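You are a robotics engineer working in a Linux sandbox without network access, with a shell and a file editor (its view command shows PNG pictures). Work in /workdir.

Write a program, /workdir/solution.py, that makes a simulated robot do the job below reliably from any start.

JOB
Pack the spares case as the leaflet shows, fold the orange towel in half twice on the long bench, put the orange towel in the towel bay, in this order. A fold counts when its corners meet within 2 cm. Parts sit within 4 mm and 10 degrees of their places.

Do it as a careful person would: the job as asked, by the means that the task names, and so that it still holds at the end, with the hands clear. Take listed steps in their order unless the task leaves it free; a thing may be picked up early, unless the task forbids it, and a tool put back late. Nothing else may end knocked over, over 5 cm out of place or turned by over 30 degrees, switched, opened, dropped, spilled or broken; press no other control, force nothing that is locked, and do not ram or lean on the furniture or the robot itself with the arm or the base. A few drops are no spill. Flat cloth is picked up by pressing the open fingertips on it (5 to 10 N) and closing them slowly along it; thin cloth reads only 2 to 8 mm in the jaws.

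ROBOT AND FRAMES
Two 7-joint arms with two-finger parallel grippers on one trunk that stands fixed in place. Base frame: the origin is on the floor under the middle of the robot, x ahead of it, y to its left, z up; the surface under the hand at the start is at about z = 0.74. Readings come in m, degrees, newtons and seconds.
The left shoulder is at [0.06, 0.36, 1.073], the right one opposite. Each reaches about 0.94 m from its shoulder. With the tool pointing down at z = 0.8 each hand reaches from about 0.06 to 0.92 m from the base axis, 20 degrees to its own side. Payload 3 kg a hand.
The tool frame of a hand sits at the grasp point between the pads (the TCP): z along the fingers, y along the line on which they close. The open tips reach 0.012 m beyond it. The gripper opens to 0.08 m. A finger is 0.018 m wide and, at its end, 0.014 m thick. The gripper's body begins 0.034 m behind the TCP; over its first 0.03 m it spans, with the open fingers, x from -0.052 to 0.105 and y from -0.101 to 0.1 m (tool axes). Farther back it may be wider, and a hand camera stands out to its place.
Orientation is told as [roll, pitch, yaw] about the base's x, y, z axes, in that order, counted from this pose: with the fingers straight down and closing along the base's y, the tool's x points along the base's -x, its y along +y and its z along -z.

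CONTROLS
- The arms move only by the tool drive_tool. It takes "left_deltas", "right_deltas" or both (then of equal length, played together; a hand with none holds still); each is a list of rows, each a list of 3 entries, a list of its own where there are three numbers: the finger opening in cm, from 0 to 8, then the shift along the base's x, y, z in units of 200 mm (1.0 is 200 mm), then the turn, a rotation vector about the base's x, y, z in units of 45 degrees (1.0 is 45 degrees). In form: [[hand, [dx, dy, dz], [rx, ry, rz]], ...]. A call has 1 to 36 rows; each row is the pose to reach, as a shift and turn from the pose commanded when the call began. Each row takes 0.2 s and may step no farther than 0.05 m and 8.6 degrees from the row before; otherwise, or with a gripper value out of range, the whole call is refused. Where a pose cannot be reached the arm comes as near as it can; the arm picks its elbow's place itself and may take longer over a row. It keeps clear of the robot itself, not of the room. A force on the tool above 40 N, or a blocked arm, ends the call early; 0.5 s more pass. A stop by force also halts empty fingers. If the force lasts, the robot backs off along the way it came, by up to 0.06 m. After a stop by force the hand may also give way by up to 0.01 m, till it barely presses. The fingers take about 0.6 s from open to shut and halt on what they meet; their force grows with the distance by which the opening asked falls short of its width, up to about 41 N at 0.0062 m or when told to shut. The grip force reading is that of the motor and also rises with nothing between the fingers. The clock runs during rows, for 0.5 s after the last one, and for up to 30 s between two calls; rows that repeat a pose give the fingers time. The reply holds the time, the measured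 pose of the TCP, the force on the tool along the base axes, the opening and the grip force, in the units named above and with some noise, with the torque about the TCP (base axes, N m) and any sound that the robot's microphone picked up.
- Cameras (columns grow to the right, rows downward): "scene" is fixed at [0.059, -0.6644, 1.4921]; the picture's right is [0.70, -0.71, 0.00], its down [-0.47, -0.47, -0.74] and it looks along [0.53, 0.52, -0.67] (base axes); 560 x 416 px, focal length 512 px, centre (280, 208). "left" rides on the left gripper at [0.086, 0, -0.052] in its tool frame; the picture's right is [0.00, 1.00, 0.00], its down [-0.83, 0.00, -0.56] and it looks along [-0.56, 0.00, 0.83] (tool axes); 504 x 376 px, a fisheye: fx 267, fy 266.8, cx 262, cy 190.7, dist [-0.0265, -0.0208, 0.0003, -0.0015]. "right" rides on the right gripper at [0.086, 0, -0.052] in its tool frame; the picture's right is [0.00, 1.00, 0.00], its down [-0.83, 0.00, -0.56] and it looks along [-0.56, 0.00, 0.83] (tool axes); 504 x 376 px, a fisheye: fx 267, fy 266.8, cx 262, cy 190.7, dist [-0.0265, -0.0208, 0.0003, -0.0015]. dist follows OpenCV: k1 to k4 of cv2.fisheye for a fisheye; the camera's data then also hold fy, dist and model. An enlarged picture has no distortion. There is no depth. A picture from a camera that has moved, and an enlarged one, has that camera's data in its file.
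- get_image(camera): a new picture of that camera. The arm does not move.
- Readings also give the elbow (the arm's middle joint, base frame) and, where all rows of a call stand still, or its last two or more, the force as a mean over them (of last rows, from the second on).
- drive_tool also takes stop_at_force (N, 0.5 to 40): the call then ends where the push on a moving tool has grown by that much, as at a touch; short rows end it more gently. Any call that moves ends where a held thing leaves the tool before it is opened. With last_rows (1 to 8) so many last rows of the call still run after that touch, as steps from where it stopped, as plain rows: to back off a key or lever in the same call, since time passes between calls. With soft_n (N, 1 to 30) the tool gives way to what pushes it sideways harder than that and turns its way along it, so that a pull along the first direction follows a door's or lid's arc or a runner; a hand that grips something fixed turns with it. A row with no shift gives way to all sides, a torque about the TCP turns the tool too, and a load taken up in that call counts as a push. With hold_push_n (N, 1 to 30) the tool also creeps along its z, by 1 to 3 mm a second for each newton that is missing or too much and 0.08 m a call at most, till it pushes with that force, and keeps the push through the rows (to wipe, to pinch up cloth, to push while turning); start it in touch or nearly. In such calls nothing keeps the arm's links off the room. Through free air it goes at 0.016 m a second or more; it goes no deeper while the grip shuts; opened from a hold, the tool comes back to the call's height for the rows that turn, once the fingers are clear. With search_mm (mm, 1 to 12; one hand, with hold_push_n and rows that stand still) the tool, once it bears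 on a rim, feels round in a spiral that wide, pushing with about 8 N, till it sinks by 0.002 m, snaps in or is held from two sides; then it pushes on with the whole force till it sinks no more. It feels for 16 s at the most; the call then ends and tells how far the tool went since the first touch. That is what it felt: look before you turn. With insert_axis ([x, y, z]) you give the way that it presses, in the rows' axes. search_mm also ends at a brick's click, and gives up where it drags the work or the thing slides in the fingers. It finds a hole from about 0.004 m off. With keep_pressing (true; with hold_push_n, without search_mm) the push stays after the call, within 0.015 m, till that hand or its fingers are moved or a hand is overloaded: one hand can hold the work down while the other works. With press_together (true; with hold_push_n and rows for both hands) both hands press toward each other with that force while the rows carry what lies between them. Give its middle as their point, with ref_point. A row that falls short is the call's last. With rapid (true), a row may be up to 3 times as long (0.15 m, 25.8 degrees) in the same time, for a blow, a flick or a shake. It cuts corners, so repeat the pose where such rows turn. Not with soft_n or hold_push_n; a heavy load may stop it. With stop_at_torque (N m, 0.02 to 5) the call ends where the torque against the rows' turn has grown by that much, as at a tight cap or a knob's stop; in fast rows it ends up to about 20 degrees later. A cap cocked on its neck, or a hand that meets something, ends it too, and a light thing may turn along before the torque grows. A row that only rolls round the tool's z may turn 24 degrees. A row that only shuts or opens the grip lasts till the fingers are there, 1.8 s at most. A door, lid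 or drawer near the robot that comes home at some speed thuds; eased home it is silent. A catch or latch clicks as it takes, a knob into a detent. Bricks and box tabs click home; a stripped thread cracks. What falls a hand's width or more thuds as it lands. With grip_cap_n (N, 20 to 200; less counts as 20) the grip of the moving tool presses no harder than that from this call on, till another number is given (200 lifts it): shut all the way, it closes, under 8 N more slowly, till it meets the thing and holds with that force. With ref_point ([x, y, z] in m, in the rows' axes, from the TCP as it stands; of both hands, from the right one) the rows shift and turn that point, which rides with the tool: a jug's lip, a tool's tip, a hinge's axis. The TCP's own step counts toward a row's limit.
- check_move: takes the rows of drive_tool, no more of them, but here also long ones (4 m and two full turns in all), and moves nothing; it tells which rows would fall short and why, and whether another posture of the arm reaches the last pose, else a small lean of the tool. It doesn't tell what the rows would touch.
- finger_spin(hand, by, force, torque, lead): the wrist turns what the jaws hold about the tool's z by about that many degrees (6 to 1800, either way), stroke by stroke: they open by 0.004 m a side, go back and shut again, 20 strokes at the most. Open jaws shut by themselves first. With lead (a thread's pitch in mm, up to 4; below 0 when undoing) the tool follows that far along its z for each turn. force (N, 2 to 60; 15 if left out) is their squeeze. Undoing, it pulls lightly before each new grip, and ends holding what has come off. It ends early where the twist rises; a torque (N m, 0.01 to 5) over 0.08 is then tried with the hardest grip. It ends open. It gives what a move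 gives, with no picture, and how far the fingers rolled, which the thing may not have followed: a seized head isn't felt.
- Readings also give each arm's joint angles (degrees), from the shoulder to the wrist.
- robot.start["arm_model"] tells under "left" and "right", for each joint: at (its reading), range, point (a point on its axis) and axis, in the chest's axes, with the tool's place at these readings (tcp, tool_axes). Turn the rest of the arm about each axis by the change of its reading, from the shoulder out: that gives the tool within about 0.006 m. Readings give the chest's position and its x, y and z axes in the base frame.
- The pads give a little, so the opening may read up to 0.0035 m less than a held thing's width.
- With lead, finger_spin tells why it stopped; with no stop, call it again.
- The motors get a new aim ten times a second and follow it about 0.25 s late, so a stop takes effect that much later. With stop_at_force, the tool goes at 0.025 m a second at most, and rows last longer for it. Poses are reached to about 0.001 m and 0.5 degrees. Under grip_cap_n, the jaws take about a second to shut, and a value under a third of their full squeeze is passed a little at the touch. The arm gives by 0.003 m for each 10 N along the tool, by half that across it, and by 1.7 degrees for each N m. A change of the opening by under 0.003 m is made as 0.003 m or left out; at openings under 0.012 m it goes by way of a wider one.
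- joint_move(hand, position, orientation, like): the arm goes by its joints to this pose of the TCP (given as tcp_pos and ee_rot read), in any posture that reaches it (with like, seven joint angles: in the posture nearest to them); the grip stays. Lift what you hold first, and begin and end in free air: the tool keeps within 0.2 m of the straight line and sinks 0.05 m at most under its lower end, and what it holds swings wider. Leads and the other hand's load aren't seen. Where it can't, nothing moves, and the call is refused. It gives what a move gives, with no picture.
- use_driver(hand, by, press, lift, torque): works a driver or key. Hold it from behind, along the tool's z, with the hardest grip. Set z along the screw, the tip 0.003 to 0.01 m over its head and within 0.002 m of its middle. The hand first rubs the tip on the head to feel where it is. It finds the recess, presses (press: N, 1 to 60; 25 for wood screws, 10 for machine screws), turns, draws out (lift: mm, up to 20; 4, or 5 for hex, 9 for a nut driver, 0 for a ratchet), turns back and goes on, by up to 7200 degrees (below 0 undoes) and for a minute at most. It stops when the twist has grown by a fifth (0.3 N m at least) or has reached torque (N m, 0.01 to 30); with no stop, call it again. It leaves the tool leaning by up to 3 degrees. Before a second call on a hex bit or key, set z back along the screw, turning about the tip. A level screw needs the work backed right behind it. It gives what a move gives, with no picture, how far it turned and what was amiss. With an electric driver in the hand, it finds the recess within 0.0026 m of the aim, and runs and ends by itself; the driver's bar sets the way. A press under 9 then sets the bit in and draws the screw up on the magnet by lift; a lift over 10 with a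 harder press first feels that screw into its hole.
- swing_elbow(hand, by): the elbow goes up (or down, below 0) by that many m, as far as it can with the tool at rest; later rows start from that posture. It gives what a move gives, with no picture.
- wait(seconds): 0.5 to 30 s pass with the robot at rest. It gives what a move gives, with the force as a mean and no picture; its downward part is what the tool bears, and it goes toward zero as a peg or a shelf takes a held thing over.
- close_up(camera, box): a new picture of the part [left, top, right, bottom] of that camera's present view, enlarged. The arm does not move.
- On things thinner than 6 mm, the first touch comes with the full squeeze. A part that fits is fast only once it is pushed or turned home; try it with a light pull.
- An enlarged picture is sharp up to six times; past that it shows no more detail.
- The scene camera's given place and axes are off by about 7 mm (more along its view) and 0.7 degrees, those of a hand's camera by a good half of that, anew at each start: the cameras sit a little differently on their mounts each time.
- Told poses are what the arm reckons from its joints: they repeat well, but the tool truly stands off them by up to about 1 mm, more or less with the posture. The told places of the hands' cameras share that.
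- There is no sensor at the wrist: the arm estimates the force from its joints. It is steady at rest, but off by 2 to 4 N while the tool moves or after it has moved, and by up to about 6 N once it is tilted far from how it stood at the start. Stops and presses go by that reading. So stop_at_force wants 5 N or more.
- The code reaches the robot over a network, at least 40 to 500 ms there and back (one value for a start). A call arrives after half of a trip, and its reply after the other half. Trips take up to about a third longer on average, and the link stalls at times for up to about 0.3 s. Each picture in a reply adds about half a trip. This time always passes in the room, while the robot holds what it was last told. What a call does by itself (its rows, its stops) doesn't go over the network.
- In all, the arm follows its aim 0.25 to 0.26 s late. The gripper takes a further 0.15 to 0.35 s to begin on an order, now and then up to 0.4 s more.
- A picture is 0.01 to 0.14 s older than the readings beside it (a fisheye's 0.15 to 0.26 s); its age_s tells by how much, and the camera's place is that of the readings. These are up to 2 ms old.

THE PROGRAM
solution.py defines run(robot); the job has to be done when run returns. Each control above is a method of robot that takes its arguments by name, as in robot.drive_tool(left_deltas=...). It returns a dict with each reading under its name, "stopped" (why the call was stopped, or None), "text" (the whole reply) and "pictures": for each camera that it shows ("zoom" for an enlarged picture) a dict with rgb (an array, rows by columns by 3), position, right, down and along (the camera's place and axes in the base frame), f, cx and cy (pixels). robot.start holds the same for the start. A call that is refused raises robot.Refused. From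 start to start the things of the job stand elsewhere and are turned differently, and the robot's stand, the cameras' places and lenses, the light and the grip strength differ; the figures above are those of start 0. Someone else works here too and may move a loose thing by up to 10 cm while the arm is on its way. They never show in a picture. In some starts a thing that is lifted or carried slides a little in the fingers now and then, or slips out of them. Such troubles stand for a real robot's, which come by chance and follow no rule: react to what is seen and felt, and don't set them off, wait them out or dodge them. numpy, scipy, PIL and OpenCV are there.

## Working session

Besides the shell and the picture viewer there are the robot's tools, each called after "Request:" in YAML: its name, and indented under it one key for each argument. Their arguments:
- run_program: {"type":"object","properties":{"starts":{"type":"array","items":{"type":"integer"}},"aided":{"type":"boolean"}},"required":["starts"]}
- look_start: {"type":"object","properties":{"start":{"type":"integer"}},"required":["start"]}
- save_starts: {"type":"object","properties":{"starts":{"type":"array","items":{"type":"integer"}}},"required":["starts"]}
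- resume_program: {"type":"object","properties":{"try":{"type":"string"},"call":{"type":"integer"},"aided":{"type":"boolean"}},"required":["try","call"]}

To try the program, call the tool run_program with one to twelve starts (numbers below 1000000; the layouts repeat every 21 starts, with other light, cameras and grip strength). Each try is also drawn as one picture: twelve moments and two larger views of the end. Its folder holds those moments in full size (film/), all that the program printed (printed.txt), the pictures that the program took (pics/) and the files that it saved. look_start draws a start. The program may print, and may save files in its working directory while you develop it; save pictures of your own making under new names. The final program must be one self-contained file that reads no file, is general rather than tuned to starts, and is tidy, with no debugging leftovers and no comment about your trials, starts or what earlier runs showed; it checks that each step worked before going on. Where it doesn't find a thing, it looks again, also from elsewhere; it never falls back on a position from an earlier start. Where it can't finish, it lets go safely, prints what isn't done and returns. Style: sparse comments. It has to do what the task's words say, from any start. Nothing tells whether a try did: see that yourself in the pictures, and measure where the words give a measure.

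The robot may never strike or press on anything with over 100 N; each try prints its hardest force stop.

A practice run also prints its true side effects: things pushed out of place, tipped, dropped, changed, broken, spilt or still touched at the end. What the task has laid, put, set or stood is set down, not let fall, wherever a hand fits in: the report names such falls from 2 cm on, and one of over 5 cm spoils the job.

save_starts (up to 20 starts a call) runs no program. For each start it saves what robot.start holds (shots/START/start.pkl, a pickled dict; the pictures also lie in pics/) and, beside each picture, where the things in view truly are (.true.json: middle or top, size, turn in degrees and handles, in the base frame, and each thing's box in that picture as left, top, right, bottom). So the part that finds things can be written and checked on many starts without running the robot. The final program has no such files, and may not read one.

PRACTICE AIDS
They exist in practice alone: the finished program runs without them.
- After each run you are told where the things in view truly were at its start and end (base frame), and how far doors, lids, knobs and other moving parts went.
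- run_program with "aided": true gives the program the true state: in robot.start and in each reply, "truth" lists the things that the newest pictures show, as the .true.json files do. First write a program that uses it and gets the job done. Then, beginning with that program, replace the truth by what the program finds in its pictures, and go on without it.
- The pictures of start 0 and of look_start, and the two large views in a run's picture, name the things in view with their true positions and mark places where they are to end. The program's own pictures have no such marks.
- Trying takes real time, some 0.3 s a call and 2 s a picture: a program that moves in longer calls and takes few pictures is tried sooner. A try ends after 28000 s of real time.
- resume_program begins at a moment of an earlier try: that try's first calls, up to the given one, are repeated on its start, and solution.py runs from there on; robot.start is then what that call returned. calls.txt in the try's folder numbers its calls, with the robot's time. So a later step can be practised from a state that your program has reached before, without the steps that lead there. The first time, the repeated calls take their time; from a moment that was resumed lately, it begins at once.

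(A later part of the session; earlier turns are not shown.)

View /workdir/tmp/m.png

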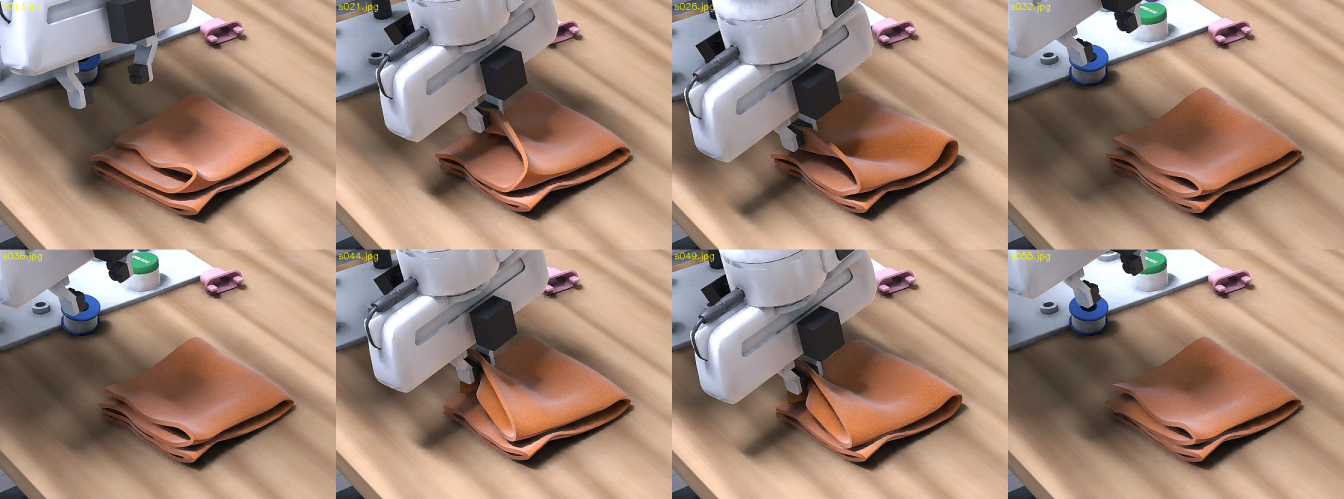

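```bash
cd /workdir && ls && wc -l src/*
```

```text
__pycache__
build.py
devlib.py
devtail.py
dv.py
exp_cloth.py
exp_collect.py
exp_t1.py
exp_t10.py
exp_t11.py
exp_t12.py
exp_t13.py
exp_t14.py
exp_t15.py
exp_t16.py
exp_t17.py
exp_t18.py
exp_t19.py
exp_t2.py
exp_t20.py
exp_t3.py
exp_t4.py
exp_t5.py
exp_t6.py
exp_t7.py
exp_t8.py
exp_t9.py
mont.py
pics
runs
shots
sol.py
solution.py
src
start0
tmp
  405 src/00_core.py
   87 src/10_edges.py
   56 src/15_calibrate.py
  181 src/20_shapes.py
   52 src/30_site.py
  118 src/60_cloth.py
  314 src/70_towel.py
 1213 total
```

```bash
cd /workdir && cat src/00_core.py
```

```text
"""Pack the spares case, fold the orange towel twice and lay it in the towel bay."""
import itertools

import cv2
import numpy as np
from scipy import ndimage
from scipy.optimize import least_squares, minimize
from scipy.spatial.transform import Rotation

BENCH = 0.74
UP = np.array([0.0, 0.0, 1.0])
DOWNWARD = np.diag([-1.0, 1.0, -1.0])
SIDE = {"left": 1, "right": -1}
OTHER = {"left": "right", "right": "left"}
SHOULDER = {hand: np.array([0.06, 0.36 * side, 1.073]) for hand, side in SIDE.items()}
LENS, SIGHT = np.array([0.086, 0.0, -0.052]), np.array([-0.56, 0.0, 0.83])
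TIP = 0.012
SAFE = 0.9


class Trouble(Exception):
    """A step did not come off."""


# ---------------------------------------------------------------- geometry

def unit(v):
    v = np.asarray(v, float)
    return v / (np.linalg.norm(v, axis=-1, keepdims=True) + 1e-12)


def norm(v):
    return np.linalg.norm(v, axis=-1)


def wrap(degrees):
    return (degrees + 180.0) % 360.0 - 180.0


def turn(vector):
    return Rotation.from_rotvec(vector).as_matrix()


def spin(degrees):
    c, s = np.cos(np.radians(degrees)), np.sin(np.radians(degrees))
    return np.array([[c, -s, 0], [s, c, 0], [0, 0, 1.0]])


def lean(degrees):
    c, s = np.cos(np.radians(degrees)), np.sin(np.radians(degrees))
    return np.array([[c, 0, s], [0, 1.0, 0], [-s, 0, c]])


def tool(yaw, pitch=0.0):
    """Tool axes; a positive pitch raises the camera's side."""
    return spin(yaw) @ lean(pitch) @ DOWNWARD


def heading(v):
    return np.degrees(np.arctan2(v[1], v[0]))


def bearing(degrees):
    return spin(degrees)[:, 0]


def at(xy, z):
    return np.array([xy[0], xy[1], z], float)


def angle(a, b):
    return np.degrees(np.arccos(np.clip(np.sum(unit(a) * unit(b), -1), -1, 1)))


def swing(a, b):
    """The rotation vector of the shortest turn from direction a to b."""
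    axis = np.cross(a, b)
    if norm(axis) < 1e-9:
        axis = np.cross(a, [0.6, 0.8, 0.0])
    return unit(axis) * np.radians(angle(a, b))


def turn_between(Ra, Rb):
    return Rotation.from_matrix(Rb @ Ra.T).as_rotvec()


def yaw_and_tilt(R):
    tilt = swing(-UP, R[:, 2])
    return heading(-(turn(-tilt) @ R)[:, 0]), tilt


# ---------------------------------------------------------------- pictures

class View:
    """A picture with the place of its camera."""

    def __init__(self, data, mount=np.zeros(6)):
        self.data = data
        self.rgb = np.ascontiguousarray(data["rgb"])
        self.shape = self.rgb.shape[:2]
        self.focal = np.array([data["f"], data.get("fy", data["f"])], float)
        self.centre = np.array([data["cx"], data["cy"]], float) - 0.5
        self.dist = data["dist"] if data.get("model") == "fisheye" else None
        u, _, vt = np.linalg.svd(np.array([data["right"], data["down"], data["along"]], float).T)
        self.told = np.array(data["position"], float), u @ vt
        self.hidden = np.zeros(self.shape, bool)
        self.maps = {}
        self.remount(mount)

    def remount(self, mount):
        position, axes = self.told
        self.eye = position + axes @ mount[:3]
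        self.axes = axes @ turn(mount[3:])

    def project(self, points):
        c = (np.asarray(points) - self.eye) @ self.axes
        if self.dist is None:
            return self.centre + self.focal * c[..., :2] / np.maximum(c[..., 2:], 1e-3)
        r = np.hypot(c[..., 0], c[..., 1]) + 1e-12
        t = np.minimum(np.arctan2(r, c[..., 2]), 1.4)
        bent = t * (1 + sum(k * t ** (2 * i + 2) for i, k in enumerate(self.dist)))
        return self.centre + self.focal * c[..., :2] * (bent / r)[..., None]

    def inside(self, pixels, border=0):
        return ((pixels >= border) & (pixels <= np.array(self.shape[::-1]) - 1 - border)).all(-1)

    def sample(self, image, pixels):
        flat = np.float32(pixels).reshape(-1, pixels.shape[-2], 2)
        got = cv2.remap(image, flat, None, cv2.INTER_LINEAR)
        return got.reshape(pixels.shape[:-1] + image.shape[2:])

    def colour(self):
        if "colour" not in self.maps:
            self.maps["colour"] = cv2.GaussianBlur(np.float32(self.rgb), (0, 0), 0.8) / 255
        return self.maps["colour"]

    def tone(self):
        """Log ratios of red and of blue to green, and log brightness."""
        if "tone" not in self.maps:
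            r, g, b = cv2.split(np.log(self.colour() + 0.02))
            self.maps["tone"] = cv2.merge([r - g, b - g, (r + g + b) / 3])
        return self.maps["tone"]

    def cover(self, *hulls):
        """The pixels within the convex hulls of sets of points."""
        mask = np.zeros(self.shape, np.uint8)
        for points in hulls:
            if ((points - self.eye) @ self.axes[:, 2]).min() > 0.005:
                cv2.fillConvexPoly(mask, cv2.convexHull(np.int32(self.project(points).clip(-9e3, 9e3))), 1)
        return mask > 0

    def sees(self, pixels, border=2):
        return self.inside(pixels, border) & (self.sample(self.hidden.view(np.uint8), pixels) == 0)


# ---------------------------------------------------------------- the arms

def box_corners(low, high):
    return np.array(list(itertools.product(*zip(low, high))))


def hand_boxes(opening):
    """The gripper as boxes (low corner, high corner) in the tool frame; the four of the fingers come first."""
    g = opening / 2
    return np.array([
        [[-0.009, g, -0.012], [0.009, g + 0.0155, TIP]],
        [[-0.009, -g - 0.0155, -0.012], [0.009, -g, TIP]],
        [[-0.011, g + 0.004, -0.036], [0.011, g + 0.027, -0.010]],
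        [[-0.011, -g - 0.027, -0.036], [0.011, -g - 0.004, -0.010]],
        [[-0.021, -0.103, -0.070], [0.021, 0.103, -0.034]],
        [[-0.032, -0.105, -0.130], [0.032, 0.105, -0.065]],
        [[-0.052, -0.018, -0.086], [-0.020, 0.018, -0.044]],
        [[0.076, -0.016, -0.087], [0.101, 0.016, -0.054]],
        [[0.076, -0.016, -0.087], [0.113, 0.016, -0.068]],
        [[0.020, -0.008, -0.102], [0.085, 0.008, -0.070]],
        [[-0.050, -0.050, -0.290], [0.050, 0.050, -0.110]],
        [[-0.066, -0.090, -0.160], [0.066, 0.090, -0.115]],
    ])


def hand_gaps(p, R, opening, points):
    """For stacks of poses: how far each box of the hand is from the nearest of some points."""
    points = points[norm(points - p.mean(0)) < 0.32 + norm(p - p.mean(0)).max()]
    boxes = hand_boxes(opening)
    if not len(points):
        return np.ones((len(p), len(boxes)))
    local = np.float32((points - p[:, None]) @ R)
    gaps = []
    for low, high in np.float32(boxes):
        x, y, z = (np.maximum(low[k] - local[..., k], local[..., k] - high[k]) for k in range(3))
        outside = np.sqrt(np.maximum(x, 0) ** 2 + np.maximum(y, 0) ** 2 + np.maximum(z, 0) ** 2)
        gaps.append((outside + np.minimum(np.maximum(np.maximum(x, y), z), 0)).min(1))
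    return np.array(gaps).T


def hide_hand(view):
    p, R = view.tool
    g = view.opening / 2
    pad = box_corners([-0.0095, g - 0.0007, -0.007], [0.0095, g + 0.0157, TIP])
    link = np.r_[box_corners([-0.01, g + 0.007, -0.007], [0.01, g + 0.017, -0.005]),
                 box_corners([-0.012, g + 0.017, -0.026], [0.012, g + 0.028, -0.021])]
    root = box_corners([-0.012, g + 0.011, -0.04], [0.012, g + 0.028, -0.021])
    body = [box_corners([-0.025, y, -0.06], [0.024, y + 0.03, -0.033]) for y in np.arange(-0.105, 0.1, 0.03)]
    pieces = [piece * [1, side, 1] for piece in (pad, link, root) for side in (1, -1)] + body
    view.hidden = view.cover(*[piece @ R.T + p for piece in pieces])


def posture(hand, p, R):
    """Wrist, elbow and joints 5 to 7 of an arm with its elbow up, for stacks of tool poses."""
    shoulder = SHOULDER[hand]
    upper, fore = 0.3266, 0.3928
    z = R[..., 2]
    flange = p - 0.207 * z
    out = unit((flange - shoulder) * [1, 1, 0])
    offset = unit(np.cross(z, np.cross(out, UP)))
    for _ in range(8):
        wrist = flange - 0.088 * offset
        span = norm(wrist - shoulder)
        line = unit(wrist - shoulder)
        across = unit(np.cross(UP, line))
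        over = np.cross(line, across)
        s = np.clip(span, 0.1, upper + fore - 1e-3)
        a = np.arccos((upper ** 2 + s ** 2 - fore ** 2) / (2 * upper * s))[..., None]
        b = np.arccos((fore ** 2 + s ** 2 - upper ** 2) / (2 * fore * s))[..., None] + 0.2116
        forearm = np.cos(b) * line - np.sin(b) * over
        offset = unit(offset + unit(forearm - np.sum(forearm * z, -1, keepdims=True) * z))
    elbow = shoulder + upper * (np.cos(a) * line + np.sin(a) * over)
    hinge = np.cross(offset, z)
    q7 = np.degrees(np.arctan2(np.sum(offset * R[..., 1], -1), -np.sum(offset * R[..., 0], -1)))
    return wrist, elbow, span, angle(hinge, across), angle(forearm, z), wrap(SIDE[hand] * -q7 + 45) - 45


def strain(hand, p, R):
    """How awkward tool poses are for an arm: 0 is easy, 1 and more is out of reach."""
    _, _, span, q5, q6, q7 = posture(hand, p, R)
    return np.max([(span - 0.62) / 0.09, (0.4 - span) / 0.1, (q5 - 45) / 70, (25 - q6) / 35, (q6 - 115) / 40,
                   (np.abs(q7 + 45) - 115) / 42, 0 * span], axis=0)


def arms_apart(left, right):
    """The room between the forearms and wrists of the two arms at their tool poses."""
    t = np.linspace(0, 1, 7)[:, None]
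    links = []
    for hand, (p, R) in zip(SIDE, (left, right)):
        wrist, elbow = posture(hand, p, R)[:2]
        links.append(np.r_[elbow + t * (wrist - elbow), p - (0.14 + 0.12 * t) * R[:, 2]])
    return norm(links[0][:, None] - links[1]).min() - 0.11


def leaning(hand, p, R, degrees):
    """Tool axes with the fingers leaning away from the shoulder, which stretches the reach."""
    axis = np.cross(unit((p - SHOULDER[hand]) * [1, 1, 0]), UP)
    return turn(np.radians(degrees) * axis) @ R


def eased(hand, p, R, limit=0.7):
    """The tool's axes, leaning no more than the reach calls for."""
    leans = np.array(sorted(range(-24, 40, 3), key=abs))
    options = leaning(hand, p, R, leans[:, None])
    load = strain(hand, np.tile(p, (len(options), 1)), options)
    return options[np.argmin(np.maximum(load, limit) + 0.003 * np.abs(leans))]


def viewpoint(hand, eye, target, yaw):
    """The easiest tool pose, turned little from a yaw, with the camera at an eye and facing a target; and its cost."""
    yaws = np.arange(0, 360, 15)
    R = np.array([turn(swing(tool(y) @ SIGHT, target - eye)) @ tool(y) for y in yaws])
    p = eye - R @ LENS
    cost = np.maximum(strain(hand, p, R), 0.5) + 0.001 * np.abs(wrap(yaws - yaw)) + 0.004 * angle(R[..., 2], -UP)
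    return (p[cost.argmin()], R[cost.argmin()]), cost.min()


def route(hand, start, end, t):
    """Poses at the fractions t of the way between two, turning so that the wrist stays within its range."""
    (yaw0, tilt0), (yaw1, tilt1) = yaw_and_tilt(start[1]), yaw_and_tilt(end[1])
    middle0, middle1 = (heading(p - SHOULDER[hand]) - 45 * SIDE[hand] for p in (start[0], end[0]))
    sweep = wrap(yaw1 - middle1) - wrap(yaw0 - middle0) + wrap(middle1 - middle0)
    if abs(sweep) > 335:
        sweep = wrap(sweep)
    t = np.asarray(t)[:, None]
    R = turn(tilt0 + t * (tilt1 - tilt0)) @ turn(np.radians(yaw0 + t * sweep) * UP) @ DOWNWARD
    return start[0] + t * (end[0] - start[0]), R


def rows_needed(hand, start, end):
    _, R = route(hand, start, end, np.linspace(0, 1, 13))
    turning = np.degrees(norm(Rotation.from_matrix(R[1:] @ R[:-1].transpose(0, 2, 1)).as_rotvec())).max() * 12
    return max(norm(end[0] - start[0]) / 0.048, turning / 8.2)


class Rig:
    """The robot's controls in terms of poses in the base frame."""

    def __init__(self, robot):
        self.robot = robot
        self.now = robot.start
        self.asked = {hand: 0.08 for hand in SIDE}
        self.mount = {hand: np.zeros(6) for hand in SIDE}
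        self.lens = {}
        for hand in SIDE:
            data = robot.start["pictures"][hand]
            p, R = self.pose(hand)
            local = {key: R.T @ data[key] for key in ("right", "down", "along")}
            self.lens[hand] = View({**data, **local, "position": R.T @ (data["position"] - p)})

    def pose(self, hand):
        R = Rotation.from_euler("xyz", self.now[hand + "_ee_rot"], degrees=True).as_matrix() @ DOWNWARD
        return np.array(self.now[hand + "_tcp_pos"], float), R

    def opening(self, hand):
        return self.now[hand + "_opening"]

    def wait(self, seconds):
        self.now = self.robot.wait(seconds=seconds)

    def drive(self, rows, **options):
        """Play rows of (position, axes, opening) for one or both hands; returns why they were stopped, if they were."""
        count = len(next(iter(rows.values())))
        for first in range(0, count, 36):
            deltas = {}
            for hand, poses in rows.items():
                p0, R0 = poses[first - 1][:2] if first else self.pose(hand)
                deltas[hand + "_deltas"] = [
                    [float(np.clip(g * 100, 0, 8)), ((p - p0) / 0.2).tolist(),
                     (np.degrees(turn_between(R0, R)) / 45).tolist()] for p, R, g in poses[first:first + 36]]
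                self.asked[hand] = poses[first:first + 36][-1][2]
            self.now = self.robot.drive_tool(**deltas, **options)
            if self.now["stopped"] or "out of reach" in self.now["text"]:
                return self.now["stopped"] or "out of reach"
        return None

    def move_both(self, stops, grip=None, pace=1.0, rest=0, **options):
        """Move hands through as many stops each, in step."""
        rows = {hand: [] for hand in stops}
        paths = [[self.pose(hand), *stops[hand]] for hand in stops]
        for legs in zip(*[list(zip(path, path[1:])) for path in paths]):
            count = int(max(rows_needed(hand, *leg) for hand, leg in zip(stops, legs)) / pace) + 1
            for hand, leg in zip(stops, legs):
                g = self.asked[hand] if grip is None else grip
                rows[hand] += [(p, R, g) for p, R in zip(*route(hand, *leg, np.arange(1, count + 1) / count))]
        return self.drive({hand: poses + poses[-1:] * rest for hand, poses in rows.items()}, **options)

    def move(self, hand, *stops, **options):
        return self.move_both({hand: stops}, **options)

    def go(self, stops, **options):
        """Like move_both, for free air: a move that is cut short is an error."""
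        stopped = self.move_both(stops, **options)
        if stopped:
            raise Trouble(f"a move was cut short ({stopped})")

    def over(self, hand, height=SAFE):
        p, R = self.pose(hand)
        return at(p, max(p[2], height)), R

    def park(self, *hands):
        """Take empty hands up and out to their sides, with the elbows up."""
        homes = {hand: (np.array([0.47, 0.5 * SIDE[hand], 1.03]), tool(-25 * SIDE[hand])) for hand in hands}
        away = [hand for hand in hands if self.miss(hand, *homes[hand]) > 0.02]
        if away and self.move_both({hand: [self.over(hand), homes[hand]] for hand in away}):
            for hand in away:
                self.move(hand, self.over(hand))
                self.move(hand, homes[hand])
        for hand in away:
            like = self.robot.start[hand + "_joint angles"]
            bent = np.abs(np.subtract(self.now[hand + "_joint angles"], like))[[0, 2, 4]].max() > 65
            if bent or self.miss(hand, *homes[hand]) > 0.02:
                try:
                    self.now = self.robot.joint_move(hand=hand, position=homes[hand][0].tolist(),
                                                     orientation=[0, 0, -25 * SIDE[hand]], like=list(like))
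                except self.robot.Refused as refusal:
                    raise Trouble(f"the {hand} arm cannot be parked ({refusal})")

    def set_grip(self, hands, openings, **options):
        return self.drive({hand: [(*self.pose(hand), g) for g in openings] for hand in hands}, **options)

    def miss(self, hand, p, R):
        """How far the hand is from a pose, in m, with a degree counted as a millimetre."""
        p0, R0 = self.pose(hand)
        return max(norm(p - p0), np.degrees(norm(turn_between(R0, R))) / 1000)

    def face(self, hand, eye, target, grip=0.08):
        """Bring a hand's camera to an eye, or as near as the arm reaches."""
        pose, _ = viewpoint(hand, eye, target, yaw_and_tilt(self.pose(hand)[1])[0])
        stopped = self.move(hand, self.over(hand), pose, grip=grip, rest=2)
        if stopped == "out of reach":
            self.wait(0.5)
        elif stopped:
            raise Trouble(f"a move was cut short ({stopped})")

    def look(self, hand, centre=None, radius=None):
        """A picture from a hand's camera: the whole of it, or enlarged about a point."""
        p, R = self.pose(hand)
        if centre is None:
            data = self.robot.get_image(camera=hand)["pictures"][hand]
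        else:
            lens = self.lens[hand]
            local = R.T @ (centre - p)
            half = int(np.clip(lens.focal[0] * np.arctan(radius / norm(local - lens.eye)), 42, 150))
            u, v = np.clip(lens.project(local), half, np.array(lens.shape[::-1]) - half).astype(int).tolist()
            data = self.robot.close_up(camera=hand, box=[u - half, v - half, u + half, v + half])["pictures"]["zoom"]
        view = View(data, self.mount[hand])
        view.hand, view.tool, view.opening = hand, (p, R), self.opening(hand)
        hide_hand(view)
        return view
```

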